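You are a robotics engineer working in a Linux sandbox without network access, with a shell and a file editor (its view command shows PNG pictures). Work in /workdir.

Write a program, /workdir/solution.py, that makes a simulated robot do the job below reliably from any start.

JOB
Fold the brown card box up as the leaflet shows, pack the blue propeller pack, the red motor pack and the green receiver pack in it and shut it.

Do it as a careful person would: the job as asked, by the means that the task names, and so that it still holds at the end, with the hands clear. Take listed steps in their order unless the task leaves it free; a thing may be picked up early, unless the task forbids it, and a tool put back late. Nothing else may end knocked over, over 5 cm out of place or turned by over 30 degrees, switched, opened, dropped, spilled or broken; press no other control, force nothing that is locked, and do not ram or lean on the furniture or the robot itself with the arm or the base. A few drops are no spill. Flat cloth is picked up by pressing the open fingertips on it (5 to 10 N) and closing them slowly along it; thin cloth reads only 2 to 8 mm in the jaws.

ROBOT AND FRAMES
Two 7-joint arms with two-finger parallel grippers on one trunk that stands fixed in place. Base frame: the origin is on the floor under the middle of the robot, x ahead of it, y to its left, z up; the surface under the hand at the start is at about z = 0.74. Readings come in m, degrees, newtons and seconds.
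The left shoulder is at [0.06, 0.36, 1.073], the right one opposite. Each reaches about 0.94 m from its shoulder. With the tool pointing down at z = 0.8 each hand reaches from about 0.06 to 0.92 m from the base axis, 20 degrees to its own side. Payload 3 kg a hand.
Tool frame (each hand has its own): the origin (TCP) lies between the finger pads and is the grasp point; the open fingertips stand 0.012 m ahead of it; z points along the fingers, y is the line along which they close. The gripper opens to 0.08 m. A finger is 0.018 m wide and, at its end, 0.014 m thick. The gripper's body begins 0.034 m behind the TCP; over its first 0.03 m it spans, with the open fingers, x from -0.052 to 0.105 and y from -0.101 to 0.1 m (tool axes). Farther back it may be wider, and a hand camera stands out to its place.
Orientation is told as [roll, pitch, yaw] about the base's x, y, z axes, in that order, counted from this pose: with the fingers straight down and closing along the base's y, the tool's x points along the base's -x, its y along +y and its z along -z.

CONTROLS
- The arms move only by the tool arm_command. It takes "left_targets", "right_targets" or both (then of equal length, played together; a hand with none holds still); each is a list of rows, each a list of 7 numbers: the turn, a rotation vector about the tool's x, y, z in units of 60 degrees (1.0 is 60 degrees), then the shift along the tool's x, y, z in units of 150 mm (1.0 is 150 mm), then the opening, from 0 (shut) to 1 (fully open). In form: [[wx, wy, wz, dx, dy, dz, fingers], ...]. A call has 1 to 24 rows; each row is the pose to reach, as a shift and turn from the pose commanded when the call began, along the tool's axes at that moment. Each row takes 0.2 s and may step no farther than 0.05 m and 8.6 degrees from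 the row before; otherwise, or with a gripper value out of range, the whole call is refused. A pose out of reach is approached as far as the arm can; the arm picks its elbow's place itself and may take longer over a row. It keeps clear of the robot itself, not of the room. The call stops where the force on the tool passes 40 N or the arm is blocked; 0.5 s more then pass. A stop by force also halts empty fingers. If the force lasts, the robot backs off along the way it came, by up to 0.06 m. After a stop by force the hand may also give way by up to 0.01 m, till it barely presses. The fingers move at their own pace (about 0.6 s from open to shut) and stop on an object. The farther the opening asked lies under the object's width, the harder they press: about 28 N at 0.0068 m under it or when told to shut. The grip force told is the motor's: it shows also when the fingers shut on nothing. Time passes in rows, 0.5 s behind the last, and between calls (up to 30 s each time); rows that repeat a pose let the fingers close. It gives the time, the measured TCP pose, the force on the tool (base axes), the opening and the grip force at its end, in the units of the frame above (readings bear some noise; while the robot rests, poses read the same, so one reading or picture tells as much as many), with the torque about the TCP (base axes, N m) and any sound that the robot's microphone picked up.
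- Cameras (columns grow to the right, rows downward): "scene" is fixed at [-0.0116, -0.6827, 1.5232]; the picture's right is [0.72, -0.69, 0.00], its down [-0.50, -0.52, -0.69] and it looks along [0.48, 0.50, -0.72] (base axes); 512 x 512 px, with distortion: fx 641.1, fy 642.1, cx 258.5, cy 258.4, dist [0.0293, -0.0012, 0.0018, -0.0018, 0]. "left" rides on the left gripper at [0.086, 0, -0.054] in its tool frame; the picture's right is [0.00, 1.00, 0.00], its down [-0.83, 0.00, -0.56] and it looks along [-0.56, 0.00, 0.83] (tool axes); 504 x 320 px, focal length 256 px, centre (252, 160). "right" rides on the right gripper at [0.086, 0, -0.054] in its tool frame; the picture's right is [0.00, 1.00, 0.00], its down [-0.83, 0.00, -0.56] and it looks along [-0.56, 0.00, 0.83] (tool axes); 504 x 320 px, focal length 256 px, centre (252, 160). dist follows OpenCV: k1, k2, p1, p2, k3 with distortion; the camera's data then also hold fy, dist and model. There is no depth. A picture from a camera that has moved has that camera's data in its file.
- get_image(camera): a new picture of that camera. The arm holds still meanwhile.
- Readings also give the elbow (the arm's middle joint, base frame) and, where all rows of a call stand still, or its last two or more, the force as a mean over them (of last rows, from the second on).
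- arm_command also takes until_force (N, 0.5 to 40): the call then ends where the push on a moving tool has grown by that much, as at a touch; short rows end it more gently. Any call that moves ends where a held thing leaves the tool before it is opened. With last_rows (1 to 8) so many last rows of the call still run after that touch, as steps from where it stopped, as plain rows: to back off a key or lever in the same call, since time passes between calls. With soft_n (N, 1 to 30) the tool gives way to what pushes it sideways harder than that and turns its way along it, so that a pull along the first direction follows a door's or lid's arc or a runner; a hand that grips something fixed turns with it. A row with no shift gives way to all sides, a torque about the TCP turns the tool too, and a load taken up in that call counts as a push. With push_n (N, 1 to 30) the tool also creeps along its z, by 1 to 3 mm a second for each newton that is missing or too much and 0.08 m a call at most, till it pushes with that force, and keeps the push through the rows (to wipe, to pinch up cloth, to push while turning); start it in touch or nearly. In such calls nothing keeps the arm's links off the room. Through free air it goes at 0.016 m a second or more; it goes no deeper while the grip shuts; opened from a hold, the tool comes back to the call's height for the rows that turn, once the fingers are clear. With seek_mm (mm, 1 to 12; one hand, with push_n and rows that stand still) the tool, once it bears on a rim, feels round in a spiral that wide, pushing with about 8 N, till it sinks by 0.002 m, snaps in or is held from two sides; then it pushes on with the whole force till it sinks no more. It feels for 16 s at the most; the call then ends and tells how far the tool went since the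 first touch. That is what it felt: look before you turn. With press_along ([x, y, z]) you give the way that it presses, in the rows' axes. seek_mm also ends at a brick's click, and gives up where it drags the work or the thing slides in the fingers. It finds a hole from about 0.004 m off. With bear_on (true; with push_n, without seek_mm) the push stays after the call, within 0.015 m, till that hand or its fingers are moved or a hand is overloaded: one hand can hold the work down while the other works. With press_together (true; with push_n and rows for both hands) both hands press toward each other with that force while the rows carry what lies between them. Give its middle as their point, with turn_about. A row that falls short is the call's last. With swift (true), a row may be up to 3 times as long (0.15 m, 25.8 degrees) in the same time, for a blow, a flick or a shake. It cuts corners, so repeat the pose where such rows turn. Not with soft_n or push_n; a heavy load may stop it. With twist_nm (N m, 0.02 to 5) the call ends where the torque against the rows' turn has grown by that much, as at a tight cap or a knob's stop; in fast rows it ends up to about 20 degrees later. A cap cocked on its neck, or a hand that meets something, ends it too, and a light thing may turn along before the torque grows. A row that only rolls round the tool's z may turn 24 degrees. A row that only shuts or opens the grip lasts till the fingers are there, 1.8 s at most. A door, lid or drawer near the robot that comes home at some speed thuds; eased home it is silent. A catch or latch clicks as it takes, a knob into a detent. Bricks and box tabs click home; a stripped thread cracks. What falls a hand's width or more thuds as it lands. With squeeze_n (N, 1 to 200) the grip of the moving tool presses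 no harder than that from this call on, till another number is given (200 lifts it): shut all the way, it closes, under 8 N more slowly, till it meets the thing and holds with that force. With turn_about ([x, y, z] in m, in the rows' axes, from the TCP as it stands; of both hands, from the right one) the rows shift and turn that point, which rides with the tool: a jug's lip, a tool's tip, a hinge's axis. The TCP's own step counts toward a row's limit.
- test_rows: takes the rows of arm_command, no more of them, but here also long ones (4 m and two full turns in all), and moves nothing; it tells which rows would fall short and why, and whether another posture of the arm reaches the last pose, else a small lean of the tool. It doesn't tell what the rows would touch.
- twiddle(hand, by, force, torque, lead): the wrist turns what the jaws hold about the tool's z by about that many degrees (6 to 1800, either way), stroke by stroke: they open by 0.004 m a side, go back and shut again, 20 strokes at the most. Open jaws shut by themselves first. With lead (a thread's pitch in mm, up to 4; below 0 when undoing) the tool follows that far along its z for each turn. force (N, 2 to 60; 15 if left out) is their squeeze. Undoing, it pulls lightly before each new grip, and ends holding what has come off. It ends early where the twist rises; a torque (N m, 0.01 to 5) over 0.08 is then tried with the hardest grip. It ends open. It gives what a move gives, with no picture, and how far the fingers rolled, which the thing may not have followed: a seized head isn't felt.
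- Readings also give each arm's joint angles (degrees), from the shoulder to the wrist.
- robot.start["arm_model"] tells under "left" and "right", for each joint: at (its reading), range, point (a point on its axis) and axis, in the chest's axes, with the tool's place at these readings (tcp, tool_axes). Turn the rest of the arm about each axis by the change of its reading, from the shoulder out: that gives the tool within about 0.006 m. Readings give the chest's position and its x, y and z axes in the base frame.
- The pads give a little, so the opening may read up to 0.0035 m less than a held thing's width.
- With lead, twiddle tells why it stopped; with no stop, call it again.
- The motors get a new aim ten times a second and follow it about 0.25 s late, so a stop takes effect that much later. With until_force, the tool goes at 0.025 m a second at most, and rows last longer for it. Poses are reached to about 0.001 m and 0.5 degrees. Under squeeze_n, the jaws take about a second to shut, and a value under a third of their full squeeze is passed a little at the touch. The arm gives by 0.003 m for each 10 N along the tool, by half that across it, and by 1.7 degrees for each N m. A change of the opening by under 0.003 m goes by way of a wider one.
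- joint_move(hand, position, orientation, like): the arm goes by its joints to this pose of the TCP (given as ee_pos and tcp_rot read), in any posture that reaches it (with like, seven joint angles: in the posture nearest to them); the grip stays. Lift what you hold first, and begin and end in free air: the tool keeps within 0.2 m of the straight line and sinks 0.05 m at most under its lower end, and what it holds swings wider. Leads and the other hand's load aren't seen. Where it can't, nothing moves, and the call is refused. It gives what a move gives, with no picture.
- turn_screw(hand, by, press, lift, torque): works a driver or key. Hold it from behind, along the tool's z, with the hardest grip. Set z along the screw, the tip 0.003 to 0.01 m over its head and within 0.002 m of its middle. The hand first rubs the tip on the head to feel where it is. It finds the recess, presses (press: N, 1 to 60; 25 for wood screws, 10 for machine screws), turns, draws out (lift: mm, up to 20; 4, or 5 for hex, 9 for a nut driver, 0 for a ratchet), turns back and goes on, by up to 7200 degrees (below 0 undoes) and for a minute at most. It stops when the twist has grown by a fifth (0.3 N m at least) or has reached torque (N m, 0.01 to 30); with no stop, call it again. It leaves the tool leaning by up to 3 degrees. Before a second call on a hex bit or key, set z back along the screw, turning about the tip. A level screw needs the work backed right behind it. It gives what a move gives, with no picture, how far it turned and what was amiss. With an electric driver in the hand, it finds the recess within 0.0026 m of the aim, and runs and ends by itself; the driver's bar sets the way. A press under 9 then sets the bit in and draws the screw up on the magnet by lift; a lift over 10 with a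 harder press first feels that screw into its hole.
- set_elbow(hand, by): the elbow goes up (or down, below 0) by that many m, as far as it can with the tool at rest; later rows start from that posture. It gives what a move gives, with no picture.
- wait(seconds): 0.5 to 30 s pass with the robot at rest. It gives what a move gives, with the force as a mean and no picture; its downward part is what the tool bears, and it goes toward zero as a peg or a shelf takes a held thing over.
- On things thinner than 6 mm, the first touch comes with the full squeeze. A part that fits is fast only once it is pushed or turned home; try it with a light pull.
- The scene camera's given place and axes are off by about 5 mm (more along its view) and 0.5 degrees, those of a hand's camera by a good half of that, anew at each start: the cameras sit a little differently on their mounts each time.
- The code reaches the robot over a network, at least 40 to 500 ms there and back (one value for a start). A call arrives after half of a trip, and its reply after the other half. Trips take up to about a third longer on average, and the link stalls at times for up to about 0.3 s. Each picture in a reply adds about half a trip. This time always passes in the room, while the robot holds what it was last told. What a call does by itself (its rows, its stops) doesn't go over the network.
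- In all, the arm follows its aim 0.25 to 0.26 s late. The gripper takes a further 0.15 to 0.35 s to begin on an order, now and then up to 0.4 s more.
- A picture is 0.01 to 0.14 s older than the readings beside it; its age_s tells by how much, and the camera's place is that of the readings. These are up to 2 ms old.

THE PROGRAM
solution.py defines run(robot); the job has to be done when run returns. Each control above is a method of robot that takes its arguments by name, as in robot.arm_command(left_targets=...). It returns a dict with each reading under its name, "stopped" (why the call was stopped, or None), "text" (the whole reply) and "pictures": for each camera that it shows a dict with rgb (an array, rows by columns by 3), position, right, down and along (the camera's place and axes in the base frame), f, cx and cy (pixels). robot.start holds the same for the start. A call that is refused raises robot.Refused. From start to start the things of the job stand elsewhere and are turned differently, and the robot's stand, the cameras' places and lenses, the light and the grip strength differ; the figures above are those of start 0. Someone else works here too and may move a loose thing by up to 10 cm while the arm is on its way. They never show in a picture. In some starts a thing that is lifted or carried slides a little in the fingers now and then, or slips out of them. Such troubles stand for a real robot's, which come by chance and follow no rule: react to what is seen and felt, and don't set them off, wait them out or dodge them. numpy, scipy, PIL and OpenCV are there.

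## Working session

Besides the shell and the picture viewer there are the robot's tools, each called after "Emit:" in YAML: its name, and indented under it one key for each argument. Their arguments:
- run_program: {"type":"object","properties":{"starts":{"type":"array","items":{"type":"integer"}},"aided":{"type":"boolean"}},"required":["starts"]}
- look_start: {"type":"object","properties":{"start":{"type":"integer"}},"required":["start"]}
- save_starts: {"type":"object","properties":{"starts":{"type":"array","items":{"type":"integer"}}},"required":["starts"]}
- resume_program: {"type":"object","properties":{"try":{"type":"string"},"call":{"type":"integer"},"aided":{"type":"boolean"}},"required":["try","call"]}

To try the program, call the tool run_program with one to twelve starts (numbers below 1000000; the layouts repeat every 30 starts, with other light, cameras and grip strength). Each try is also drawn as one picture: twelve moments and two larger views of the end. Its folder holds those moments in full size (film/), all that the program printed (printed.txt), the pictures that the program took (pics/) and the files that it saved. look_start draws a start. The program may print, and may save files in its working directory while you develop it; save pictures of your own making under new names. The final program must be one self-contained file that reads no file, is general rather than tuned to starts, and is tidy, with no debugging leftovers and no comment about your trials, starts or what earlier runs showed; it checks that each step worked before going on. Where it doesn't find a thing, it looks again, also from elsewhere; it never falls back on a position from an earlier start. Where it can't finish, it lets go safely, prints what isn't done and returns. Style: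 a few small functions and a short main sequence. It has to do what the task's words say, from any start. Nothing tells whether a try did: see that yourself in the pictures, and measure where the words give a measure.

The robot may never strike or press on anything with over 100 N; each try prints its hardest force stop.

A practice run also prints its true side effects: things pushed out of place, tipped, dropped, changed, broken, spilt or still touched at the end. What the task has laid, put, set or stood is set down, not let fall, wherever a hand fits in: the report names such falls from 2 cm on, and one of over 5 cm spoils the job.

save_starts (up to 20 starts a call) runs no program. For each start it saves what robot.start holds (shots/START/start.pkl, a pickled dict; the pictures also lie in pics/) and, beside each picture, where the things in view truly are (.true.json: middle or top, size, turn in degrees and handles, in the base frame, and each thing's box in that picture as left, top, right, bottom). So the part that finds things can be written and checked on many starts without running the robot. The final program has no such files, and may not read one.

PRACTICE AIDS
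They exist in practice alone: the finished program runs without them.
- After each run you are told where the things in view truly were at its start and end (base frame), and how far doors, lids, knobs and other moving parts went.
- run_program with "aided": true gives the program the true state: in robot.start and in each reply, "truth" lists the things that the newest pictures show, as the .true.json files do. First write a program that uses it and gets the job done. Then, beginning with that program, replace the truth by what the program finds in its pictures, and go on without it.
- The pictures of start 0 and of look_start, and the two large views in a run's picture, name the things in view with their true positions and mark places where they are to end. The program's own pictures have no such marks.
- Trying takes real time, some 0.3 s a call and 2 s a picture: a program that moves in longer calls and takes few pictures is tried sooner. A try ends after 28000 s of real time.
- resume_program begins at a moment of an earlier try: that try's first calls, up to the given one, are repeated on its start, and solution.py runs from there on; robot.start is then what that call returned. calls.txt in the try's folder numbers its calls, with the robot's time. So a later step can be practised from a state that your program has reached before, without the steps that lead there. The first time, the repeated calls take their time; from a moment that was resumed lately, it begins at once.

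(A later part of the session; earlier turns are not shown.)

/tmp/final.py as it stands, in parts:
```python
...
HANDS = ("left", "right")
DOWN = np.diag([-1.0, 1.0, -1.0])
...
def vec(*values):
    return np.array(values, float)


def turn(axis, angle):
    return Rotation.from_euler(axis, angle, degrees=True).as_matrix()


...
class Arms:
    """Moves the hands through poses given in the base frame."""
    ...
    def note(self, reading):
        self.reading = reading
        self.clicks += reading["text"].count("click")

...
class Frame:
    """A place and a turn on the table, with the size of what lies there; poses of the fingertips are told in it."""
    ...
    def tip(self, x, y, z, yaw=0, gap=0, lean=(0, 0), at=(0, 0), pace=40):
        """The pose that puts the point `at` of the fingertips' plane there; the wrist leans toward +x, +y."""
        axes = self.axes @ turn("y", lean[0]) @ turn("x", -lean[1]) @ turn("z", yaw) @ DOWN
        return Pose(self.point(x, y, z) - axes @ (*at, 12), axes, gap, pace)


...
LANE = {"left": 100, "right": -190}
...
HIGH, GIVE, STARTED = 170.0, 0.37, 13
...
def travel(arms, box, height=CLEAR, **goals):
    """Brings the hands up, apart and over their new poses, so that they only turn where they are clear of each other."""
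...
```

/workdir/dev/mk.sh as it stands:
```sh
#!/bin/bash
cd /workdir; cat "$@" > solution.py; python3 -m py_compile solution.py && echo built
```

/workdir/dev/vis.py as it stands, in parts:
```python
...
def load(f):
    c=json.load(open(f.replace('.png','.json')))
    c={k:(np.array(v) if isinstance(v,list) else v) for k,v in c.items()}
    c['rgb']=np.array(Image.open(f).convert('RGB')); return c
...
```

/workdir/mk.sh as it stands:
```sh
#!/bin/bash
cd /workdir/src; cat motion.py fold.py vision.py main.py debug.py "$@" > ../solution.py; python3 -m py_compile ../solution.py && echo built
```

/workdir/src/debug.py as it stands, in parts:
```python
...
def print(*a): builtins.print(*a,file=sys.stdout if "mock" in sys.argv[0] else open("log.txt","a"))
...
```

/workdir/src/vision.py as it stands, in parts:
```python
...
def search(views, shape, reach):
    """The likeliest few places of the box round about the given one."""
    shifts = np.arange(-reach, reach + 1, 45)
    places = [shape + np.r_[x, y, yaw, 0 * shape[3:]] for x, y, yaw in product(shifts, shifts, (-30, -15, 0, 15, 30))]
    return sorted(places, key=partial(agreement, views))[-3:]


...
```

View /tmp/m.png

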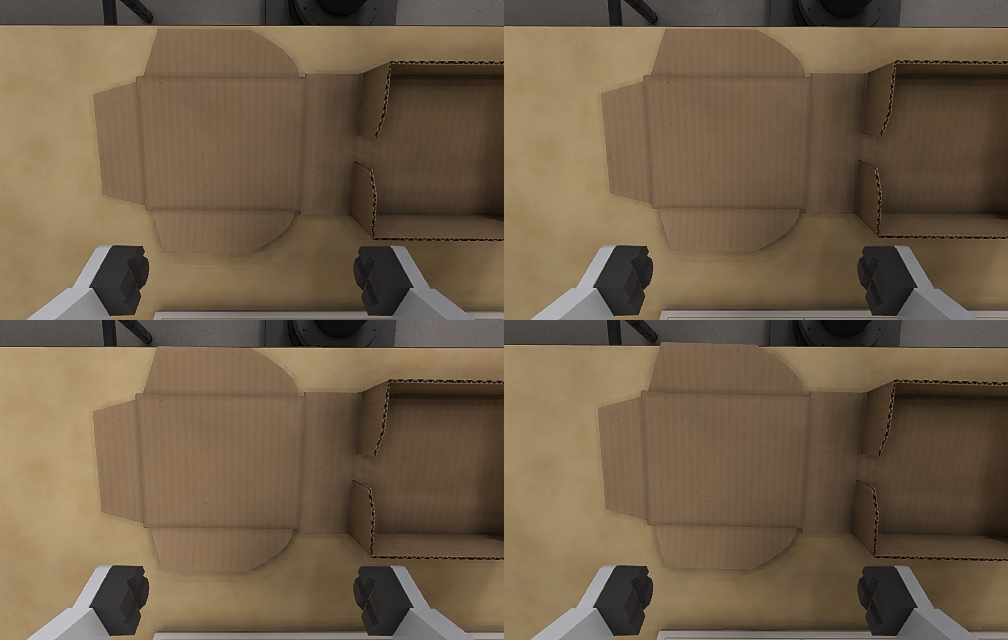

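```bash
cd /workdir; cat > dev/edge.py <<'E'
import re,sys,glob,numpy as np
rows=[]
for run in sys.argv[1:]:
  for f in sorted(glob.glob(f'runs/{run}_*/log.txt')):
    seqs=[];cur=[]
    for l in open(f):
        if ' lift_edge:' in l:
            m=re.search(r' ([LR])\[([^\]]*)\] g\S+ F\[([^\]]*)\]',l)
            if m: cur.append((m[1],np.array(m[2].split(),float),np.array(m[3].split(),float),l))
        elif cur: seqs.append(cur);cur=[]
    o=[]
    for s in seqs:
        p=s[0][1]
        kind=('F' if p[1]>150 else ('f' if p[0]>0 else 'n')+('w' if p[1]<-150 else 's'))
        ax=1 if kind=='F' else 0
        z=[x[1][2] for x in s[1:-1]]
        on=[x[1][2] for x in s[1:-1] if x[2][2]>=2 and abs(x[2][ax])<=2]
        rows.append((kind,min(z) if z else np.nan,s[-2][1][2] if len(s)>1 else np.nan,np.mean(on) if on else np.nan,abs(s[-1][2][ax]),len(s)-2,f))
for k in ('fs','ns','F','fw','nw'):
    a=np.array([r[1:6] for r in rows if r[0]==k])
    print(k,len(a),'minz',np.nanpercentile(a[:,0],[0,10,50,90,100]).round(1),'lastz',np.nanpercentile(a[:,1],[0,10,50,90,100]).round(1),'table',np.sum(~np.isnan(a[:,2])),np.nanpercentile(a[:,2],[0,10,50,90,100]).round(1),'steps',np.percentile(a[:,4],[0,10,50,90,100]),'unfelt',[(r[2],r[-1][5:17]) for r in rows if r[0]==k and r[4]<=3])
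E
python3 dev/edge.py 103 105 109 112 113 114 116
cat > /tmp/probe.py <<'E'

def run(robot):
    r=robot.start
    builtins.print({k:r[k] for k in r if k.startswith('left')})
    R=turn('xyz',r['left_tcp_rot'])@DOWN; builtins.print('tip',1000*vec(*r['left_ee_pos'])+12*R[:,2])
    rep=robot.get_image(camera='left'); robot.get_image(camera='scene')
    for t in rep['truth'] if isinstance(rep['truth'],list) else rep['truth']['things']:
        if 'right lid wing' in t['name']: builtins.print(t)
E
./mk.sh /tmp/probe.py
```

```text
fs 77 minz [0.4 0.4 0.5 0.6 0.8] lastz [0.5 0.7 1.1 1.6 3.2] table 47 [0.4 0.5 0.6 0.7 3.2] steps [ 9. 10. 11. 12. 12.] unfelt []
ns 78 minz [-1.2 -0.5  0.1  0.4  0.6] lastz [0.1 0.3 0.6 1.  1.6] table 0 [nan nan nan nan nan] steps [ 9. 10. 11. 12. 13.] unfelt [(np.float64(0.9), '103_start2/l'), (np.float64(0.7), '105_start15/'), (np.float64(0.6), '105_start15/'), (np.float64(0.8), '105_start29/'), (np.float64(1.1), '109_start43/'), (np.float64(1.6), '109_start49/'), (np.float64(0.8), '113_start73/')]
F 80 minz [0.3 0.4 0.5 0.6 0.7] lastz [ 0.4  0.5  0.7  0.8 11.4] table 52 [0.4 0.5 0.6 0.7 0.8] steps [ 7.  8.  8.  9. 19.] unfelt [(np.float64(0.8), '103_start1/l'), (np.float64(0.8), '103_start15/'), (np.float64(0.6), '103_start15/'), (np.float64(11.4), '103_start16/'), (np.float64(0.7), '105_start1/l'), (np.float64(2.5), '105_start26/'), (np.float64(0.6), '113_start76/'), (np.float64(0.4), '114_start97/'), (np.float64(0.7), '116_start217')]
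fw 73 minz [0.3 0.4 0.5 0.6 0.7] lastz [0.6 0.8 1.2 1.8 4.8] table 43 [0.5 0.5 0.6 0.7 3.2] steps [ 9. 10. 11. 12. 14.] unfelt [(np.float64(1.5), '103_start8/l'), (np.float64(1.1), '109_start44/'), (np.float64(4.8), '109_start44/'), (np.float64(0.8), '113_start72/'), (np.float64(1.4), '113_start89/'), (np.float64(1.1), '114_start97/'), (np.float64(2.9), '114_start97/'), (np.float64(1.2), '116_start250')]
nw 76 minz [-1.1 -0.2  0.3  0.6  0.6] lastz [-0.1  0.4  0.7  0.9  1.4] table 16 [0.5 0.5 0.7 0.8 0.8] steps [ 8. 10. 12. 13. 15.] unfelt [(np.float64(-0.1), '103_start13/'), (np.float64(0.7), '103_start8/l'), (np.float64(0.2), '105_start18/'), (np.float64(0.4), '105_start29/'), (np.float64(0.4), '109_start43/'), (np.float64(0.4), '109_start46/')]
built
numpy/lib/_nanfunctions_impl.py:1406: RuntimeWarning: All-NaN slice encountered
  return _nanquantile_unchecked(
```

Emit:
resume_program:
  try: "115_start215"
  call: 196
  aided: true

```text
start 215: the program ran to its end; ended at 434 s after 2 calls; force stops 0; side effects: spares box lid is still touched; spares box flap is still touched; picture: runs/117_start215/film.png
truly, at the start (base frame, m): brown card box middle [0.473, -0.14, 0.741], turned 179.0 degrees; blue propeller pack middle [0.391, 0.129, 0.749], turned -26.0 degrees; brown card box inside top [0.473, -0.141, 0.743], turned 179.0 degrees; red motor pack middle [0.551, 0.09, 0.75], turned -56.0 degrees; green receiver pack middle [0.579, 0.172, 0.748], turned -29.0 degrees; label carton middle [0.733, -0.225, 1.249], turned -94.0 degrees; box leaflet middle [0.699, -0.17, 0.873], turned -90.0 degrees; bearing carton middle [0.733, 0.038, 1.243], turned -87.0 degrees; brown card box left back ear middle [0.569, -0.252, 0.741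], turned to 0.0 degrees (shut 90.0, open 0.0); brown card box left side middle [0.57, -0.14, 0.741], turned to -0.0 degrees (shut 90.0, open 0.0); brown card box left lid wing middle [0.558, -0.363, 0.741], turned to 0.0 degrees (shut 90.0, open 0.0); brown card box back wall middle [0.472, -0.252, 0.741], turned to -0.0 degrees (shut 90.0, open 0.0); brown card box lid middle [0.471, -0.359, 0.741], turned to 0.0 degrees (shut 90.0, open 0.0); brown card box left front ear middle [0.571, -0.028, 0.741], turned to -0.0 degrees (shut 90.0, open 0.0); brown card box right back ear middle [0.375, -0.25, 0.741], turned to 0.0 degrees (shut 90.0, open 0.0); brown card box inner wall middle [0.475, 0.03, 0.741], turned to 0.0 degrees (shut 90.0, open 0.0)
truly, at the end (base frame, m): brown card box middle [0.418, -0.082, 0.742], turned 180.0 degrees; blue propeller pack middle [0.391, 0.129, 0.749], turned -26.0 degrees; red motor pack middle [0.551, 0.09, 0.75], turned -56.0 degrees; brown card box right lid wing middle [0.33, -0.304, 0.742], turned to 0.4 degrees (shut 90.0, open 0.0); brown card box lid middle [0.417, -0.302, 0.741], turned to 0.0 degrees (shut 90.0, open 0.0); brown card box lid flap middle [0.416, -0.404, 0.741], turned to 0.2 degrees (shut 90.0, open 0.0); brown card box right back ear middle [0.374, -0.166, 0.768], turned to 88.7 degrees (shut 90.0, open 0.0); brown card box back wall middle [0.417, -0.195, 0.742], turned to -0.1 degrees (shut 90.0, open 0.0); brown card box left back ear middle [0.461, -0.167, 0.768], turned to 86.9 degrees (shut 90.0, open 0.0); brown card box left side middle [0.49, -0.083, 0.767], turned to 88.8 degrees (shut 90.0, open 0.0); box leaflet middle [0.699, -0.17, 0.873], turned -90.0 degrees; brown card box inner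 wall middle [0.418, -0.003, 0.768], turned to 96.8 degrees (shut 90.0, open 0.0); brown card box wall top middle [0.418, 0.001, 0.793], turned to 82.4 degrees (shut 90.0, open 0.0); thrust stand leaflet middle [0.618, -0.19, 0.431], turned -90.0 degrees
truly, parts that move: brown card box left back ear turns from 90 (shut) to 0 (open) degrees: 0 at the start, 0 to 168 on the way, 86.9 at the end; brown card box left side turns from 90 (shut) to 0 (open) degrees: -0 at the start, -0 to 126.1 on the way, 88.8 at the end; brown card box left lid wing turns from 90 (shut) to 0 (open) degrees: 0 at the start, 0 to 51.9 on the way, 24 at the end; brown card box back wall turns from 90 (shut) to 0 (open) degrees: -0 at the start, -0.6 to 1.8 on the way, -0.1 at the end; brown card box lid turns from 90 (shut) to 0 (open) degrees: 0 at the start, -0.5 to 0.9 on the way, 0 at the end; brown card box left front ear turns from 90 (shut) to 0 (open) degrees: -0 at the start, -0 to 167.1 on the way, 89.6 at the end; brown card box right back ear turns from 90 (shut) to 0 (open) degrees: 0 at the start, 0 to 167.6 on the way, 88.7 at the end; brown card box inner wall turns from 90 (shut) to 0 (open) degrees: 0 at the start, 0 to 109.4 on the way, 96.8 at the end
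{'left_ee_pos': [0.2937, -0.2971, 0.7527], 'left_tcp_rot': [0.2, 2.7, -0.8], 'left_ft_force': [-16.3, 5.4, 1.3], 'left_mean force': [-16.11, 5.39, 1.06], 'left_wrist_torque': [0.07, 0.2, 0.16], 'left_gripper_width': 0.0001, 'left_gripper_force': 21.8, 'left_joint angles': [62.8, 53.2, 8.6, 86.5, -6.6, 42.1, 72.2], 'left_elbow': [0.1869, 0.0858, 1.1966], "left joints allow a turn about the tool's z of": [300.0, -70.0]}
tip [ 293.1 -297.1  740.7]
{'name': 'brown card box right lid wing', 'centre': [0.33, -0.304, 0.742], 'handles': [[0.314, -0.316, 0.742]], 'moves': 'turns', 'axis': [0.01, 1.0, 0.0], 'pivot': [0.35, -0.301, 0.741], 'now': 0.4, 'shut_open': [90.0, 0.0]}
```

```bash
cd /workdir; tail -36 runs/115_start220/calls.txt | tr '\n' ';'; echo; for r in 116_start250 116_start217 113_start70 109_start40; do echo $r; n=$(grep -m1 swing_lid runs/$r/log.txt | sed 's/^\[\([0-9]*\)\].*/\1/'); awk -v n=$n -F'[(,]' '$2>=n-8' runs/$r/joints.txt | sed -E 's/\[[^]]*\], \[/[/' | awk 'NR%2==1' | cut -c1-90; done; sed -n 1,60p dev/kin.py
```

```text
325 693.5 s arm_command;326 695.1 s arm_command;327 695.2 s get_image;328 697.3 s arm_command;329 697.4 s get_image;330 700.1 s arm_command;331 700.2 s get_image;332 700.4 s get_image;333 705.3 s arm_command;334 708.6 s arm_command;335 711.0 s arm_command;336 716.4 s arm_command;337 719.2 s arm_command;338 723.8 s arm_command;339 726.6 s arm_command;340 726.7 s get_image;341 730.0 s arm_command;342 733.6 s arm_command;343 736.2 s arm_command;344 739.2 s arm_command;345 742.6 s arm_command;346 744.0 s arm_command;347 745.4 s wait;348 748.2 s arm_command;349 750.5 s arm_command;350 753.7 s arm_command;351 755.1 s wait;352 755.9 s arm_command;353 757.3 s wait;354 758.1 s arm_command;355 759.5 s wait;356 760.5 s arm_command;357 761.9 s wait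;358 762.9 s arm_command;359 763.9 s arm_command;360 764.7 s arm_command;
116_start250
(334, [14.3, -14.6, -15.3, 148.5, 7.2, 69.5, -0.7], False, False)
(336, [25.2, -9.3, 0.1, 143.7, 11.0, 67.9, 19.1], False, False)
(338, [25.2, -9.3, 0.1, 143.7, 11.0, 67.9, 19.1], False, False)
(340, [28.4, -30.2, -51.0, 169.6, 33.2, 49.8, -130.4], False, False)
(342, [58.7, 12.5, -60.0, 162.8, 84.1, 61.7, -167.2], False, False)
(344, [79.1, 3.3, -31.2, 147.8, 111.1, 33.5, -142.8], False, False)
(346, [82.8, 14.4, -32.5, 142.5, 119.4, 38.6, -146.0], False, False)
(348, [82.8, 14.4, -32.5, 142.6, 119.4, 38.6, -146.0], False, False)
(350, [79.8, 18.4, -34.6, 149.5, 108.8, 32.2, -144.7], False, False)
(352, [79.8, 18.4, -34.6, 149.6, 108.9, 32.1, -144.7], False, False)
(354, [78.9, 18.1, -35.2, 150.7, 108.9, 32.9, -146.5], False, False)
(356, [24.0, -7.9, 3.3, 142.3, 12.2, 67.8, 20.3], False, False)
(358, [24.0, -7.9, 3.3, 142.3, 12.2, 67.8, 20.3], False, False)
116_start217
(351, [17.8, -12.8, -18.8, 146.9, 6.7, 69.2, -0.2], False, False)
(353, [17.8, -12.9, -18.8, 146.9, 6.7, 69.2, -0.2], False, False)
(355, [28.6, -8.6, -3.3, 143.2, 10.3, 67.4, 19.6], False, False)
(357, [42.5, -42.1, -70.5, 169.1, 12.2, 44.6, -115.0], False, False)
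(359, [85.7, -43.8, -106.7, 169.0, 18.3, 16.0, -126.7], False, False)
(361, [140.3, -52.7, -96.3, 156.1, 31.8, -17.1, -96.6], False, False)
(363, [151.3, -60.7, -104.0, 150.6, 31.4, -24.1, -100.5], False, False)
(365, [151.3, -60.7, -104.0, 150.5, 31.4, -24.1, -100.5], False, False)
(367, [150.4, -44.2, -115.2, 158.1, 33.2, -18.5, -99.7], False, False)
(369, [150.3, -44.2, -115.2, 158.1, 33.2, -18.5, -99.6], False, False)
(371, [147.2, -44.1, -114.8, 159.9, 31.9, -18.4, -100.4], False, False)
(373, [35.2, -7.5, -8.1, 141.6, 10.4, 67.7, 21.8], False, False)
(375, [35.2, -7.5, -8.1, 141.6, 10.4, 67.7, 21.8], False, False)
113_start70
(335, [6.9, -15.0, -7.8, 149.5, 9.4, 69.3, -1.1], False, False)
(337, [18.5, -9.2, 7.7, 143.2, 12.5, 68.2, 19.1], False, False)
(339, [3.4, -22.8, -23.9, 169.5, 47.2, 58.3, -140.5], False, False)
(341, [3.3, -22.8, -23.9, 169.5, 47.2, 58.3, -140.4], False, False)
(343, [16.3, 6.2, -18.2, 164.2, 82.8, 52.4, -167.2], False, False)
(345, [38.7, 3.0, 9.8, 147.2, 111.9, 31.0, -142.9], False, False)
(347, [40.3, 12.6, 10.6, 140.8, 119.7, 30.0, -150.7], False, False)
(349, [40.3, 12.6, 10.6, 140.9, 119.7, 30.0, -150.8], False, False)
(351, [37.4, 16.6, 8.0, 146.9, 111.3, 20.5, -151.9], False, False)
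(353, [37.4, 16.5, 8.0, 146.9, 111.3, 20.5, -151.9], False, False)
(355, [36.4, 15.2, 7.2, 148.9, 110.5, 21.5, -152.7], False, False)
(357, [0.0, -8.7, 27.8, 141.7, 15.7, 68.5, 17.9], False, False)
(359, [0.0, -8.7, 27.8, 141.7, 15.7, 68.5, 17.9], False, False)
109_start40
(338, [5.4, -13.9, -5.9, 148.4, 9.5, 69.7, -1.7], False, False)
(340, [16.5, -9.4, 8.9, 143.8, 12.2, 67.8, 18.2], False, False)
(342, [16.5, -9.4, 8.9, 143.8, 12.2, 67.8, 18.2], False, False)
(344, [25.6, -28.8, -48.1, 169.5, 35.3, 51.4, -132.1], False, False)
(346, [52.7, 9.2, -54.2, 163.7, 83.1, 58.1, -167.0], False, False)
(348, [73.4, 2.8, -25.3, 147.7, 110.3, 33.2, -141.8], False, False)
(350, [77.3, 13.3, -27.0, 142.8, 118.9, 37.7, -146.5], False, False)
(352, [77.3, 13.4, -27.0, 142.8, 118.9, 37.7, -146.5], False, False)
(354, [74.6, 17.7, -29.7, 149.7, 109.8, 31.1, -147.3], False, False)
(356, [74.5, 17.6, -29.8, 149.8, 109.6, 31.1, -147.3], False, False)
(358, [73.5, 16.5, -30.6, 151.4, 108.9, 31.6, -148.8], False, False)
(360, [20.2, -8.6, 6.6, 142.9, 12.2, 67.8, 19.6], False, False)
(362, [20.2, -8.6, 6.6, 142.9, 12.2, 67.8, 19.6], False, False)
import numpy as np, pickle
from scipy.spatial.transform import Rotation as Rot
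M=pickle.load(open('/workdir/shots/0/start.pkl','rb'))['arm_model']
CH=np.array([0,0,1.073])
def fk(h,q):
    m=M[h]; R=np.eye(3); t=np.zeros(3); P=[];A=[]
    for i in range(7):
        p=R@np.array(m['point'][i])+t; a=R@np.array(m['axis'][i]); a/=np.linalg.norm(a); P.append(p+CH);A.append(a)
        Q=Rot.from_rotvec(a*np.radians(q[i]-m['at'][i])).as_matrix(); R=Q@R; t=Q@(t-p)+p
    return R@np.array(m['tcp'])+t+CH, R@np.array(m['tool_axes']).T, np.array(P), np.array(A)
def ik(h,p,R,q0=None,it=60):
    m=M[h]; q=np.array(m['at'] if q0 is None else q0,float); lo,hi=np.array(m['range']).T
    for _ in range(it):
        x,Q,P,A=fk(h,q)
        e=np.r_[p-x,0.3*Rot.from_matrix(R@Q.T).as_rotvec()]
        J=np.vstack([np.cross(A,x-P).T,0.3*A.T]); Ji=J.T@np.linalg.inv(J@J.T+1e-4*np.eye(6))
        n=np.zeros(7); n[2]=-np.radians(q[2]-10)*0.2; n[4]=-np.radians(q[4])*0.1
        d=Ji@e+(np.eye(7)-Ji@J)@n; d*=min(1,0.3/max(abs(d).max(),1e-9))
        q=np.clip(q+np.degrees(d),lo,hi)
        if np.linalg.norm(e)<2e-4 and abs(d).max()<2e-3: break
    return q,np.linalg.norm(e)
def spheres(h,q,g=1.):
    x,R,P,A=fk(h,q); S=[]
    def add(n,pts,r): S.extend((n,p,r) for p in pts)
    L=lambda a,b,n: np.linspace(a,b,n)
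    T=lambda *v: x+R@np.array(v)/1000
    for z in(-46,-70,-90):
        for xx in(-18,18): add('hand',L(T(xx,-90,z),T(xx,90,z),9),0.013)
    add('cam',[T(86,0,-56)],0.02); add('cam',L(T(30,0,-90),T(80,0,-62),4),0.008)
    add('plug',[T(-38,0,-95),T(-38,0,-70)],0.017)
    for s in(-1,1):
        add('finger',L(T(0,s*(7+40*g),4),T(0,s*(16+40*g),-30),4),0.009)
    add('l7',L(T(0,0,-115),T(0,0,-255),6),0.046); add('l7',[T(0,-60,-128),T(0,60,-128)],0.028)
    W=P[5]; a=A[5]*(-1 if h=='left' else 1)
    add('l6',L(W,T(0,0,-207),3),0.05); add('l6',L(W,W+a*0.08,3),0.05)
    E=P[3]; u=(W-E)/np.linalg.norm(W-E); u=A[4]*np.sign(A[4]@u)
    add('l5',L(W+a*0.095,W+a*0.07-u*0.16,5),0.04); add('l5',L(W-u*0.17,W-u*0.36,5),0.06)
    add('elbow',L(E-A[3]*0.06,E+A[3]*0.06,3),0.06)
    return S
def clear(Sa,Sb):
    a=np.array([s[1] for s in Sa]);b=np.array([s[1] for s in Sb])
    d=np.linalg.norm(a[:,None]-b[None],axis=2)-np.array([s[2] for s in Sa])[:,None]-np.array([s[2] for s in Sb])[None]
    i,j=np.unravel_index(d.argmin(),d.shape); return round(d.min()*1000),Sa[i][0],Sb[j][0]
```

```bash
cd /workdir; cat > /tmp/probe.py <<'E'

def run(robot):
    r=robot.start
    P=builtins.print
    P({k:r[k] for k in r if k.startswith(('right','left_ee','left_joint'))}); P(r['text'][-600:])
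    arms=Arms(robot); line=Frame(354,33,0)
    def st(): P(arms.reading['right_ee_pos'],arms.reading['right_tcp_rot'],arms.reading['right_joint angles'],[l for l in arms.reading['text'].split('\n') if not l.startswith(('left','right','chest'))])
    try: travel(arms,line,HIGH+20,**{hand: line.tip(22, LANE[hand], HIGH+45, 0, 80, (24, 0)) for hand in HANDS})
    except Trouble as t: P(t)
    st()
    like=[14.9, -5.9, 5.4, 127.5, 0.7, 58.4, 19.9]
    try: arms.note(robot.joint_move(hand='right',position=arms.reading['right_ee_pos'],orientation=arms.reading['right_tcp_rot'],like=like)); st()
    except robot.Refused as e: P('refused',e)
    arms=Arms(type('R',(),{'start':arms.reading})()); arms.robot=robot
    try: travel(arms,line,HIGH+20,**{hand: line.tip(22, LANE[hand], HIGH+45, 0, 80, (24, 0)) for hand in HANDS})
    except Trouble as t: P(t)
    st()
E
./mk.sh /tmp/probe.py; python3 -c "
import pickle
m=pickle.load(open('shots/0/start.pkl','rb'))['arm_model']['right']; print(m['range'])"
```

```text
built
[[-164.0, 164.0], [-99.0, 99.0], [-164.0, 164.0], [6.0, 174.0], [-164.0, 164.0], [-33.0, 179.0], [-209.0, 119.0]]
```

Emit:
resume_program:
  try: "115_start220"
  call: 349
  aided: true

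```text
start 220: the program ran to its end; ended at 764 s after 4 calls; force stops 1, the hardest at 40 N; side effects: none; picture: runs/118_start220/film.png
truly, at the start (base frame, m): brown card box middle [0.391, -0.208, 0.741], turned -174.0 degrees; blue propeller pack middle [0.362, 0.103, 0.749], turned 23.0 degrees; brown card box inside top [0.392, -0.209, 0.743], turned -174.0 degrees; red motor pack middle [0.542, 0.076, 0.75], turned -159.0 degrees; green receiver pack middle [0.574, 0.143, 0.748], turned 0.0 degrees; box leaflet middle [0.635, -0.201, 0.873], turned -90.0 degrees; brown card box left side middle [0.488, -0.197, 0.741], turned to -0.0 degrees (shut 90.0, open 0.0); brown card box left back ear middle [0.5, -0.308, 0.741], turned to 0.0 degrees (shut 90.0, open 0.0); brown card box back wall middle [0.404, -0.319, 0.741], turned to -0.0 degrees (shut 90.0, open 0.0); brown card box left front ear middle [0.475, -0.085, 0.741], turned to -0.0 degrees (shut 90.0, open 0.0); brown card box front wall middle [0.379, -0.096, 0.741], turned to -0.0 degrees (shut 90.0, open 0.0); brown card box right side middle [0.295, -0.218, 0.741], turned to -0.0 degrees (shut 90.0, open 0.0); brown card box right back ear middle [0.307, -0.329, 0.741], turned to 0.0 degrees (shut 90.0, open 0.0); brown card box left lid wing middle [0.502, -0.419, 0.741], turned to 0.0 degrees (shut 90.0, open 0.0); brown card box wall top middle [0.376, -0.067, 0.741], turned to -0.0 degrees (shut 90.0, open 0.0); brown card box lid middle [0.415, -0.426, 0.741], turned to 0.0 degrees (shut 90.0, open 0.0)
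truly, at the end (base frame, m): red motor pack middle [0.391, 0.062, 0.753], turned -91.0 degrees; green receiver pack middle [0.328, 0.064, 0.751], turned 0.0 degrees; brown card box wall top middle [0.355, 0.117, 0.792], turned to 91.2 degrees (shut 90.0, open 0.0); brown card box lid middle [0.354, 0.026, 0.793], turned to 91.9 degrees (shut 90.0, open 0.0); brown card box left lid wing middle [0.421, 0.029, 0.774], turned to 88.3 degrees (shut 90.0, open 0.0); brown card box back wall middle [0.353, -0.055, 0.767], turned to 87.5 degrees (shut 90.0, open 0.0); brown card box left side middle [0.426, 0.032, 0.767], turned to 89.3 degrees (shut 90.0, open 0.0); brown card box right lid wing middle [0.286, 0.03, 0.774], turned to 89.1 degrees (shut 90.0, open 0.0); brown card box right side middle [0.282, 0.034, 0.767], turned to 89.3 degrees (shut 90.0, open 0.0); box leaflet middle [0.635, -0.201, 0.873], turned -90.0 degrees; lens carton middle [0.683, -0.141, 1.247], turned -89.0 degrees; label carton middle [0.683, -0.225, 1.249], turned -94.0 degrees; bearing carton middle [0.683, 0.038, 1.243], turned -87.0 degrees; skid carton middle [0.683, -0.053, 1.255], turned -92.0 degrees
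truly, parts that move: brown card box left side turns from 90 (shut) to 0 (open) degrees: -0 at the start, -0 to 123.1 on the way, 89.3 at the end; brown card box left back ear turns from 90 (shut) to 0 (open) degrees: 0 at the start, 0 to 167.7 on the way, 89.4 at the end; brown card box back wall turns from 90 (shut) to 0 (open) degrees: -0 at the start, -0.7 to 90.5 on the way, 87.5 at the end; brown card box left front ear turns from 90 (shut) to 0 (open) degrees: -0 at the start, -0 to 167.5 on the way, 89.6 at the end; brown card box front wall turns from 90 (shut) to 0 (open) degrees: -0 at the start, -0.4 to 90.5 on the way, 89.4 at the end; brown card box right side turns from 90 (shut) to 0 (open) degrees: -0 at the start, -0 to 128 on the way, 89.3 at the end; brown card box right back ear turns from 90 (shut) to 0 (open) degrees: 0 at the start, 0 to 167.5 on the way, 89.4 at the end; brown card box left lid wing turns from 90 (shut) to 0 (open) degrees: 0 at the start, 0 to 172 on the way, 88.3 at the end
{'left_ee_pos': [0.3546, 0.0922, 0.8311], 'left_joint angles': [105.4, 12.9, -57.1, 154.2, 22.8, 22.6, 26.9], 'right_ee_pos': [0.3528, -0.0877, 0.7928], 'right_tcp_rot': [0.1, -32.1, 89.3], 'right_ft_force': [0.8, 0.3, -0.4], 'right_wrist_torque': [-0.03, 0.0, 0.02], 'right_gripper_width': 0.0644, 'right_gripper_force': 0.0, 'right_joint angles': [159.6, -33.2, -120.7, 143.5, 120.6, -0.9, -180.2], 'right_elbow': [0.281, -0.3689, 1.3155], "right joints allow a turn about the tool's z of": [350.0, -40.0]}
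[0.0953, 0.2349, 1.3698]
right_ee_pos: [0.3528, -0.0877, 0.7928]
right_tcp_rot: [0.1, -32.1, 89.3]
right_ft_force: [0.8, 0.3, -0.4]
right_wrist_torque: [-0.03, 0.0, 0.02]
right_gripper_width: 0.0644
right_gripper_force: 0.0
right_joint angles: [159.6, -33.2, -120.7, 143.5, 120.6, -0.9, -180.2]
right_elbow: [0.281, -0.3689, 1.3155]
left joints allow a turn about the tool's z of: [250.0, -120.0]
right joints allow a turn about the tool's z of: [350.0, -40.0]
chest position: [-0.0002, 0.0, 1.0728]
chest axes: [[1.0, 0.0, 0.0], [0.0, 1.0, 0.0], [0.0, 0.0, 1.0]]
stops so far: 1, the hardest at 40 N
a move was stopped: out of reach
[0.359, -0.1548, 0.9467] [8.0, -20.7, 66.7] [120.6, -27.4, -87.5, 137.1, 163.6, -32.6, -204.8] ['clock: 755.1', 'stops so far: 1, the hardest at 40 N']
[0.3593, -0.1543, 0.9467] [8.2, -20.8, 66.8] [69.1, -32.2, -47.8, 168.7, -7.7, 24.4, -37.5] ['clock: 759.9', 'stops so far: 1, the hardest at 40 N']
[0.3796, -0.1574, 0.9668] [-0.3, 23.8, -0.2] [58.3, -9.5, -30.5, 142.4, 6.9, 67.0, 25.3] ['clock: 763.7', 'stops so far: 1, the hardest at 40 N']
```

```bash
cd /workdir; grep -l "pack slipped\|pack is not in the fingers" runs/*/log.txt | while read f; do echo "== $f"; grep -B3 -A5 "pack slipped\|pack is not in the fingers" $f | grep -E "^SEE|held thing|While" | sed -E 's/  +/ /g; s/ fs=.*\[.stopped/ stopped/' | cut -c1-190; done; ls runs/116_start220/pics | wc -l; sed -n 1,200p dev/mock.py
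```

```text
== runs/102_start4/log.txt
[300] set_down:887 L[55.5 94.7 77.5] g0.1/16 F[-1 -2 0] b[ 0 -1 0]0 fw=88 stopped in row 10 (left hand): the held thing left the tool; the commanded pose is now the measured one']
While trying to pack the red motor pack: the red motor pack slipped out of the fingers
SEE[306] box True 0.93 [484. -90.5 0.1] err [-0.3 0.8 -0.2] l0/6 G[-28 30] R[ 88 189] B[-10 224]
== runs/103_start10/log.txt
While trying to pack the green receiver pack: the green receiver pack is not in the fingers
SEE[288] box True 0.95 [353.6 16.8 -2.4] err [-0.8 0.6 0. ] wt85/94 iw95/86 G[213 135]![-69.7 71.5] R[184 67] B[120 113]
While trying to pack the green receiver pack: the green receiver pack slipped out of the fingers
[299] let_go:1046 L[ 1.2 -1. 73. ] g0.0/26 F[ 0 1 -1] b[ 0 -1 0]0 stopped in row 2 (left hand): the held thing left the tool; the commanded pose is now the measured one']
== runs/104_start20/log.txt
[306] set_down:918 L[ -3.5 -18. 76.2] g0.0/31 F[ 0 -1 0] b[ 0 -1 0]0 stopped in row 17 (left hand): the held thing left the tool; the commanded pose is now the measured one']
While trying to pack the blue propeller pack: the blue propeller pack slipped out of the fingers
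SEE[312] box True 0.91 [468.1 -64.6 -2.2] err [nan nan nan] R[35 28] B[ -8 125] G[-26 28]
== runs/104_start24/log.txt
While trying to lay the blank straight: the red motor pack is not in the fingers
SEE[19] box True 0.97 [ 500.5 -170.5 -19.6] err [ 0. 0.6 -0.3] G[-18 284] R[-120 287] B[-169 195]
== runs/104_start29/log.txt
[44] set_down:918 L[154.4 232.1 41.5] g0.0/27 F[ 0 0 -1] b[-1 0 0]-1 ['stopped in row 10 (left hand): the held thing left the tool; the commanded pose is now the measured one']
While trying to lay the blank straight: the blue propeller pack slipped out of the fingers
SEE[50] box True 0.99 [ 458.5 -206.7 6.6] err [0.2 0.3 0.2] G[225 221] R[232 284] B[156 233]![ 63.5 -19. ]
== runs/109_start36/log.txt
[303] set_down:936 L[-7.8 5. 76.4] g0.0/33 F[0 0 0] b[-1 0 0]-0 stopped in row 7 (left hand): the held thing left the tool; the commanded pose is now the measured one']
While trying to pack the green receiver pack: the green receiver pack slipped out of the fingers
SEE[310] box True 0.94 [471.7 -26.9 -2.9] err [0.3 0.4 0.1] wt85/94 iw95/85 G[-2 0] R[ 28 260] B[151 261]
== runs/112_start78/log.txt
While trying to pack the blue propeller pack: the blue propeller pack is not in the fingers
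SEE[322] box True 0.92 [371. 21.2 -2.2] err [-0. 1.5 -0.2] G[-26 26] R[34 26] B[139 161]
== runs/113_start61/log.txt
[340] set_down:944 L[ 12.4 112.7 75.9] g0.0/26 F[ 0 -1 0] b[-1 -1 -1]0 stopped in row 9 (left hand): the held thing left the tool; the commanded pose is now the measured one']
While trying to pack the green receiver pack: the green receiver pack slipped out of the fingers
SEE[347] box True 0.94 [422.3 -88.5 -2.4] err [ 0.6 0.8 -0.1] B[ 0 -38] R[34 30] G[ 44 182]
== runs/113_start76/log.txt
[326] set_down:944 L[51.7 51.1 75. ] g0.1/28 F[-1 0 0] b[ 1 -1 0]-0 stopped in row 12 (left hand): the held thing left the tool; the commanded pose is now the measured one']
While trying to pack the red motor pack: the red motor pack slipped out of the fingers
SEE[333] box True 0.96 [372.1 15.8 -2.1] err [0.5 1.2 0.2] B[ 0 -38] R[140 108] G[222 249]
== runs/113_start89/log.txt
While trying to lay the blank straight: the red motor pack is not in the fingers
SEE[33] box True 1.0 [ 458.1 -207.1 6.5] err [-0.2 -0.1 0.1] B[-25 315] R[-86 260] G[224 227]
== runs/114_start117/log.txt
While trying to lay the blank straight: the blue propeller pack is not in the fingers
SEE[33] box True 0.99 [ 471.6 -250.3 1.8] err [ 0.2 0.3 -0. ] B[-125 277]![-89. -43.] R[191 313] G[136 243]
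== runs/114_start74/log.txt
[170] set_down:941 L[ 69. 270.4 76. ] g0.1/17 F[1 0 0] b[-1 0 0]0 iw=97 wt=83 FW=90 ['stopped in row 7 (left hand): the held thing left the tool; the commanded pose is now the measured one']
While trying to draw the tray along: the red motor pack slipped out of the fingers
SEE[177] box True 0.91 [ 462.6 -180.5 -2.4] err [ 0.3 0.1 -0.2] B[-70 279] R[ 30 276] G[148 296]
== runs/116_start220/log.txt
[302] set_down:942 L[ 2.7 -35.2 75.9] g0.1/21 F[ 0 -1 -1] b[-1 0 -1]-0 stopped in row 15 (left hand): the held thing left the tool; the commanded pose is now the measured one']
While trying to pack the blue propeller pack: the blue propeller pack slipped out of the fingers
SEE[309] box True 0.9 [355.1 17.4 -0.6] err [1.1 0.7 0.1] FW106/90 B[135 123]![88.4 95.6] R[186 60] G[217 128]
172
"""kinematic dry run of the whole job: python3 dev/mock.py [layouts]"""
import sys,json,glob,pickle,os
sys.path[:0]=['/workdir/dev']
from kin import *
from multiprocessing import Pool
src=''.join(open('/workdir/src/'+f).read() for f in('motion.py','fold.py','vision.py','main.py')); exec(compile(src,'sol','exec'))
NAMES=['far side','near side','far front ear','near front ear','far back ear','near back ear','front wall','wall top','inner wall','back wall','lid','far wing','near wing','flap']
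def layout(s):
    T={}
    for f in glob.glob(f'/workdir/shots/{s}/pics/*.true.json'):
        t=json.load(open(f)); t=t.get('things',t) if isinstance(t,dict) else t
        for x in t: T[x['name'].replace('brown card box ','')]=x
    return T
class Any:
    def __matmul__(s,o): return np.array([26.,26,26])
    def __getitem__(s,o): return 28. if sys._getframe(1).f_code.co_name!='shove_blank' else 0.
    def __sub__(s,o): return np.zeros(3)
def holds_it(*a): return True
KIN='-k' in sys.argv
class Mock(Arms):
    clicks=property(lambda s:2,lambda s,v:None)
    def __init__(s,n):
        st=pickle.load(open(f'/workdir/shots/{n}/start.pkl','rb')); s.reading=st; s.truth=layout(n); s.robot=s
        s.aim={h:Arms.pose(s,h) for h in HANDS}; s.q={h:np.array(st[h+'_joint angles']) for h in HANDS}; s.log={}; s.rows=0; s.calls=0
        s.S={h:spheres(h,s.q[h]) for h in HANDS}; s.notes=[]
        s.leaf=vec(*s.truth['box leaflet']['centre']); s.foot=1000*s.leaf[0]-96.5
    def pose(s,h): return s.aim[h]
    def force(s,h): return Any()
    def unwind(s,h): pass
    def grip(s,h,g,q=200): s.go(h,s.shifted(h,gap=g),rest=1); return 5.5
    def move(s,rest=0,**kw):
        fr=sys._getframe(1); names=[]
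        while fr:
            if fr.f_code.co_filename=='sol' and fr.f_code.co_name not in('go','both','work','<lambda>','move'): names.append(fr.f_code.co_name)
            fr=fr.f_back
        tag='/'.join(names[::-1][:2])
        P=s.between({h:p for h,p in kw.items() if h in HANDS}); n=max(map(len,P.values())); s.rows+=n+rest; s.calls+=(n+rest+23)//24
        last={h:s.aim[h] for h in P}
        for i in range(n*KIN):
            cur={h:p[min(i,len(p)-1)] for h,p in P.items()}
            if i<n-1 and all(np.linalg.norm(cur[h].place-last[h].place)<35 and np.abs(cur[h].axes-last[h].axes).max()<0.2 for h in P): continue
            last=cur; m=s.log.setdefault(tag,{})
            def note(k,v,w=''):
                if v<m.get(k,(1e9,))[0]: m[k]=(round(v),w)
            for h,p in cur.items():
                s.q[h],e=ik(h,p.place/1000,p.axes,s.q[h],it=25); s.S[h]=spheres(h,s.q[h],p.gap/80)
                lo,hi=np.array(M[h]['range']).T; mg=np.minimum(s.q[h]-lo,hi-s.q[h]); mg[3]=min(mg[3],(s.q[h][3]-25)/2)
                note('joint',mg.min() if e<0.002 else -1000*e,f'{h[0]}{mg.argmin()+1}{p.place.round()}')
                C=np.array([x[1] for x in s.S[h]]); r=np.array([x[2] for x in s.S[h]])
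                d=np.maximum((s.foot/1000-C[:,0])*0.866+(C[:,2]-0.74)*0.5,np.maximum(np.abs(C[:,1]-s.leaf[1])-0.21,C[:,2]-1.005))-r
                note('leaf',1000*d.min(),h[0]+s.S[h][d.argmin()][0])
                d=np.maximum(np.maximum(s.leaf[0]-0.04-C[:,0],C[:,1]-s.leaf[1]-0.31),np.abs(C[:,2]-1.24)-0.05)-r; note('shelf',1000*d.min(),h[0]+s.S[h][d.argmin()][0])
                pz=min((p.place+p.axes@v)[2]-740 for v in((105,20,-38),(105,-20,-38),(30,101,-34),(-30,101,-34),(30,-101,-34),(-30,-101,-34))); note('table',pz,h[0])
            c=clear(s.S['left'],s.S['right']); note('arms',c[0],c[1]+'-'+c[2])
        s.aim.update({h:p[-1] for h,p in P.items()})
class Eyes:
    def __init__(s,a):
        s.arms=a
        s.a=a; s.hindered=Counter(); T=a.truth; t=T['brown card box']; s.fold=dict.fromkeys(NAMES,0.); s.set(Frame(*1000*vec(*t['centre'][:2]),t['yaw']%360-180))
        s.leaflet=Frame(a.foot,1000*a.leaf[1],0); s.packs={p:Frame(*1000*vec(*T[p.name]['centre'][:2]),T[p.name]['yaw'],p.size) for p in PACKS}
    def set(s,b): s.box=b; b.fold=s.fold
    def find_things(s,v): return True
    def views(s): return []
    def folded(s,e): return e
    def believe(s,e): s.fold.update(e)
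    def see_box(s,expect,c=0): s.fold.update(expect); return True
    def see_pack(s,p): return True
def wrap(name,after):
    f=globals()[name]
    def g(*a): r=f(*a); after(*a); return r
    globals()[name]=g
E=None
_hs=hold_sides
def hold_sides(*a):
    try: _hs(*a)
    except Trouble: pass
wrap('square_blank',lambda a,b,g:(E.set(g),a.notes.append(f'square{g.origin[:2].round()}')))
wrap('slide',lambda a,b,g:(E.set(g),a.notes.append(f'slide{g.origin[:2].round()}')))
wrap('shove_blank',lambda a,b,w:(E.set(b.sub(0,w)),a.notes.append(f'shove{w:.0f}')))
_pick=pick
def pick(a,e,p):
    h=_pick(a,e,p); r=room(E,p,E.packs[p],h); a.notes.append(f'{p.name[0]}{h.shift:.0f}/{h.turn} room{r:.0f}'+(str(terms(E,p,E.packs[p],h)) if r<15 else '')); return h
def terms(eyes,pack,spot,hold):
    hand=hand_at(spot,hold); pose=hand.tip(0,0,GRIP_Z); x,y,z=eyes.leaflet.local(pose.place+GRIPPER@pose.axes.T).T
    taken=np.vstack([outline(hand),outline(spot)]); walls=distances(outline(hand),eyes.box.sub(0,0,0,(2*SIDE_X,2*WALL_Y)))
    T=dict(leaf=np.maximum(0.5*z-0.866*x,np.abs(y)-LEAFLET/2).min(),back=TABLE_BACK-x.max(),sh=np.linalg.norm(pose.place[:2]-SHOULDER['left'])-295,walls=max(8+walls.min(),4-walls.max()),**{o.name[0]:10+distances(taken,at).min() for o,at in eyes.packs.items() if o!=pack})
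    return {k:round(v) for k,v in T.items() if v<15}
wrap('set_down',lambda a,e,p,h,s,z:(a.notes.append(('' if np.linalg.norm(s.origin-E.box.origin)<80 else f'->{E.leaflet.local(s.origin)[:2].round()}{s.yaw} room{room(E,p,s,h):.0f}')),E.packs.update({p:s})))
def one(n):
    global E
    a=Mock(n); E=Eyes(a)
    try: survey(a,E); [work(a,E,st) for st in (TRAY,LOCK,COVER,PACKING,SHUTTING)]
    except Trouble as t: a.notes.append('TROUBLE '+str(t))
    return n,a.log,a.rows,a.calls,a.notes
if __name__=='__main__':
    N=[int(x) for x in sys.argv[1:] if x!='-k'] or range(30)
    with Pool(2) as p: out=p.map(one,N)
    for o in out: print(o[0],o[2],' '.join(o[4]))
    for tag in dict.fromkeys(t for o in out for t in o[1]):
        line=tag.ljust(30)
        for k,lim in(('arms',20),('joint',3),('leaf',10),('shelf',20),('table',4)):
            v=sorted((o[1][tag][k][0],o[0],o[1][tag][k][1]) for o in out if tag in o[1]); bad=[x[1] for x in v if x[0]<lim]
            if bad: line+=f" {k} {v[0][0]}@{v[0][1]}:{v[0][2]} BAD{bad[:8]}{len(bad)}"
        if 'BAD' in line: print(line)
```

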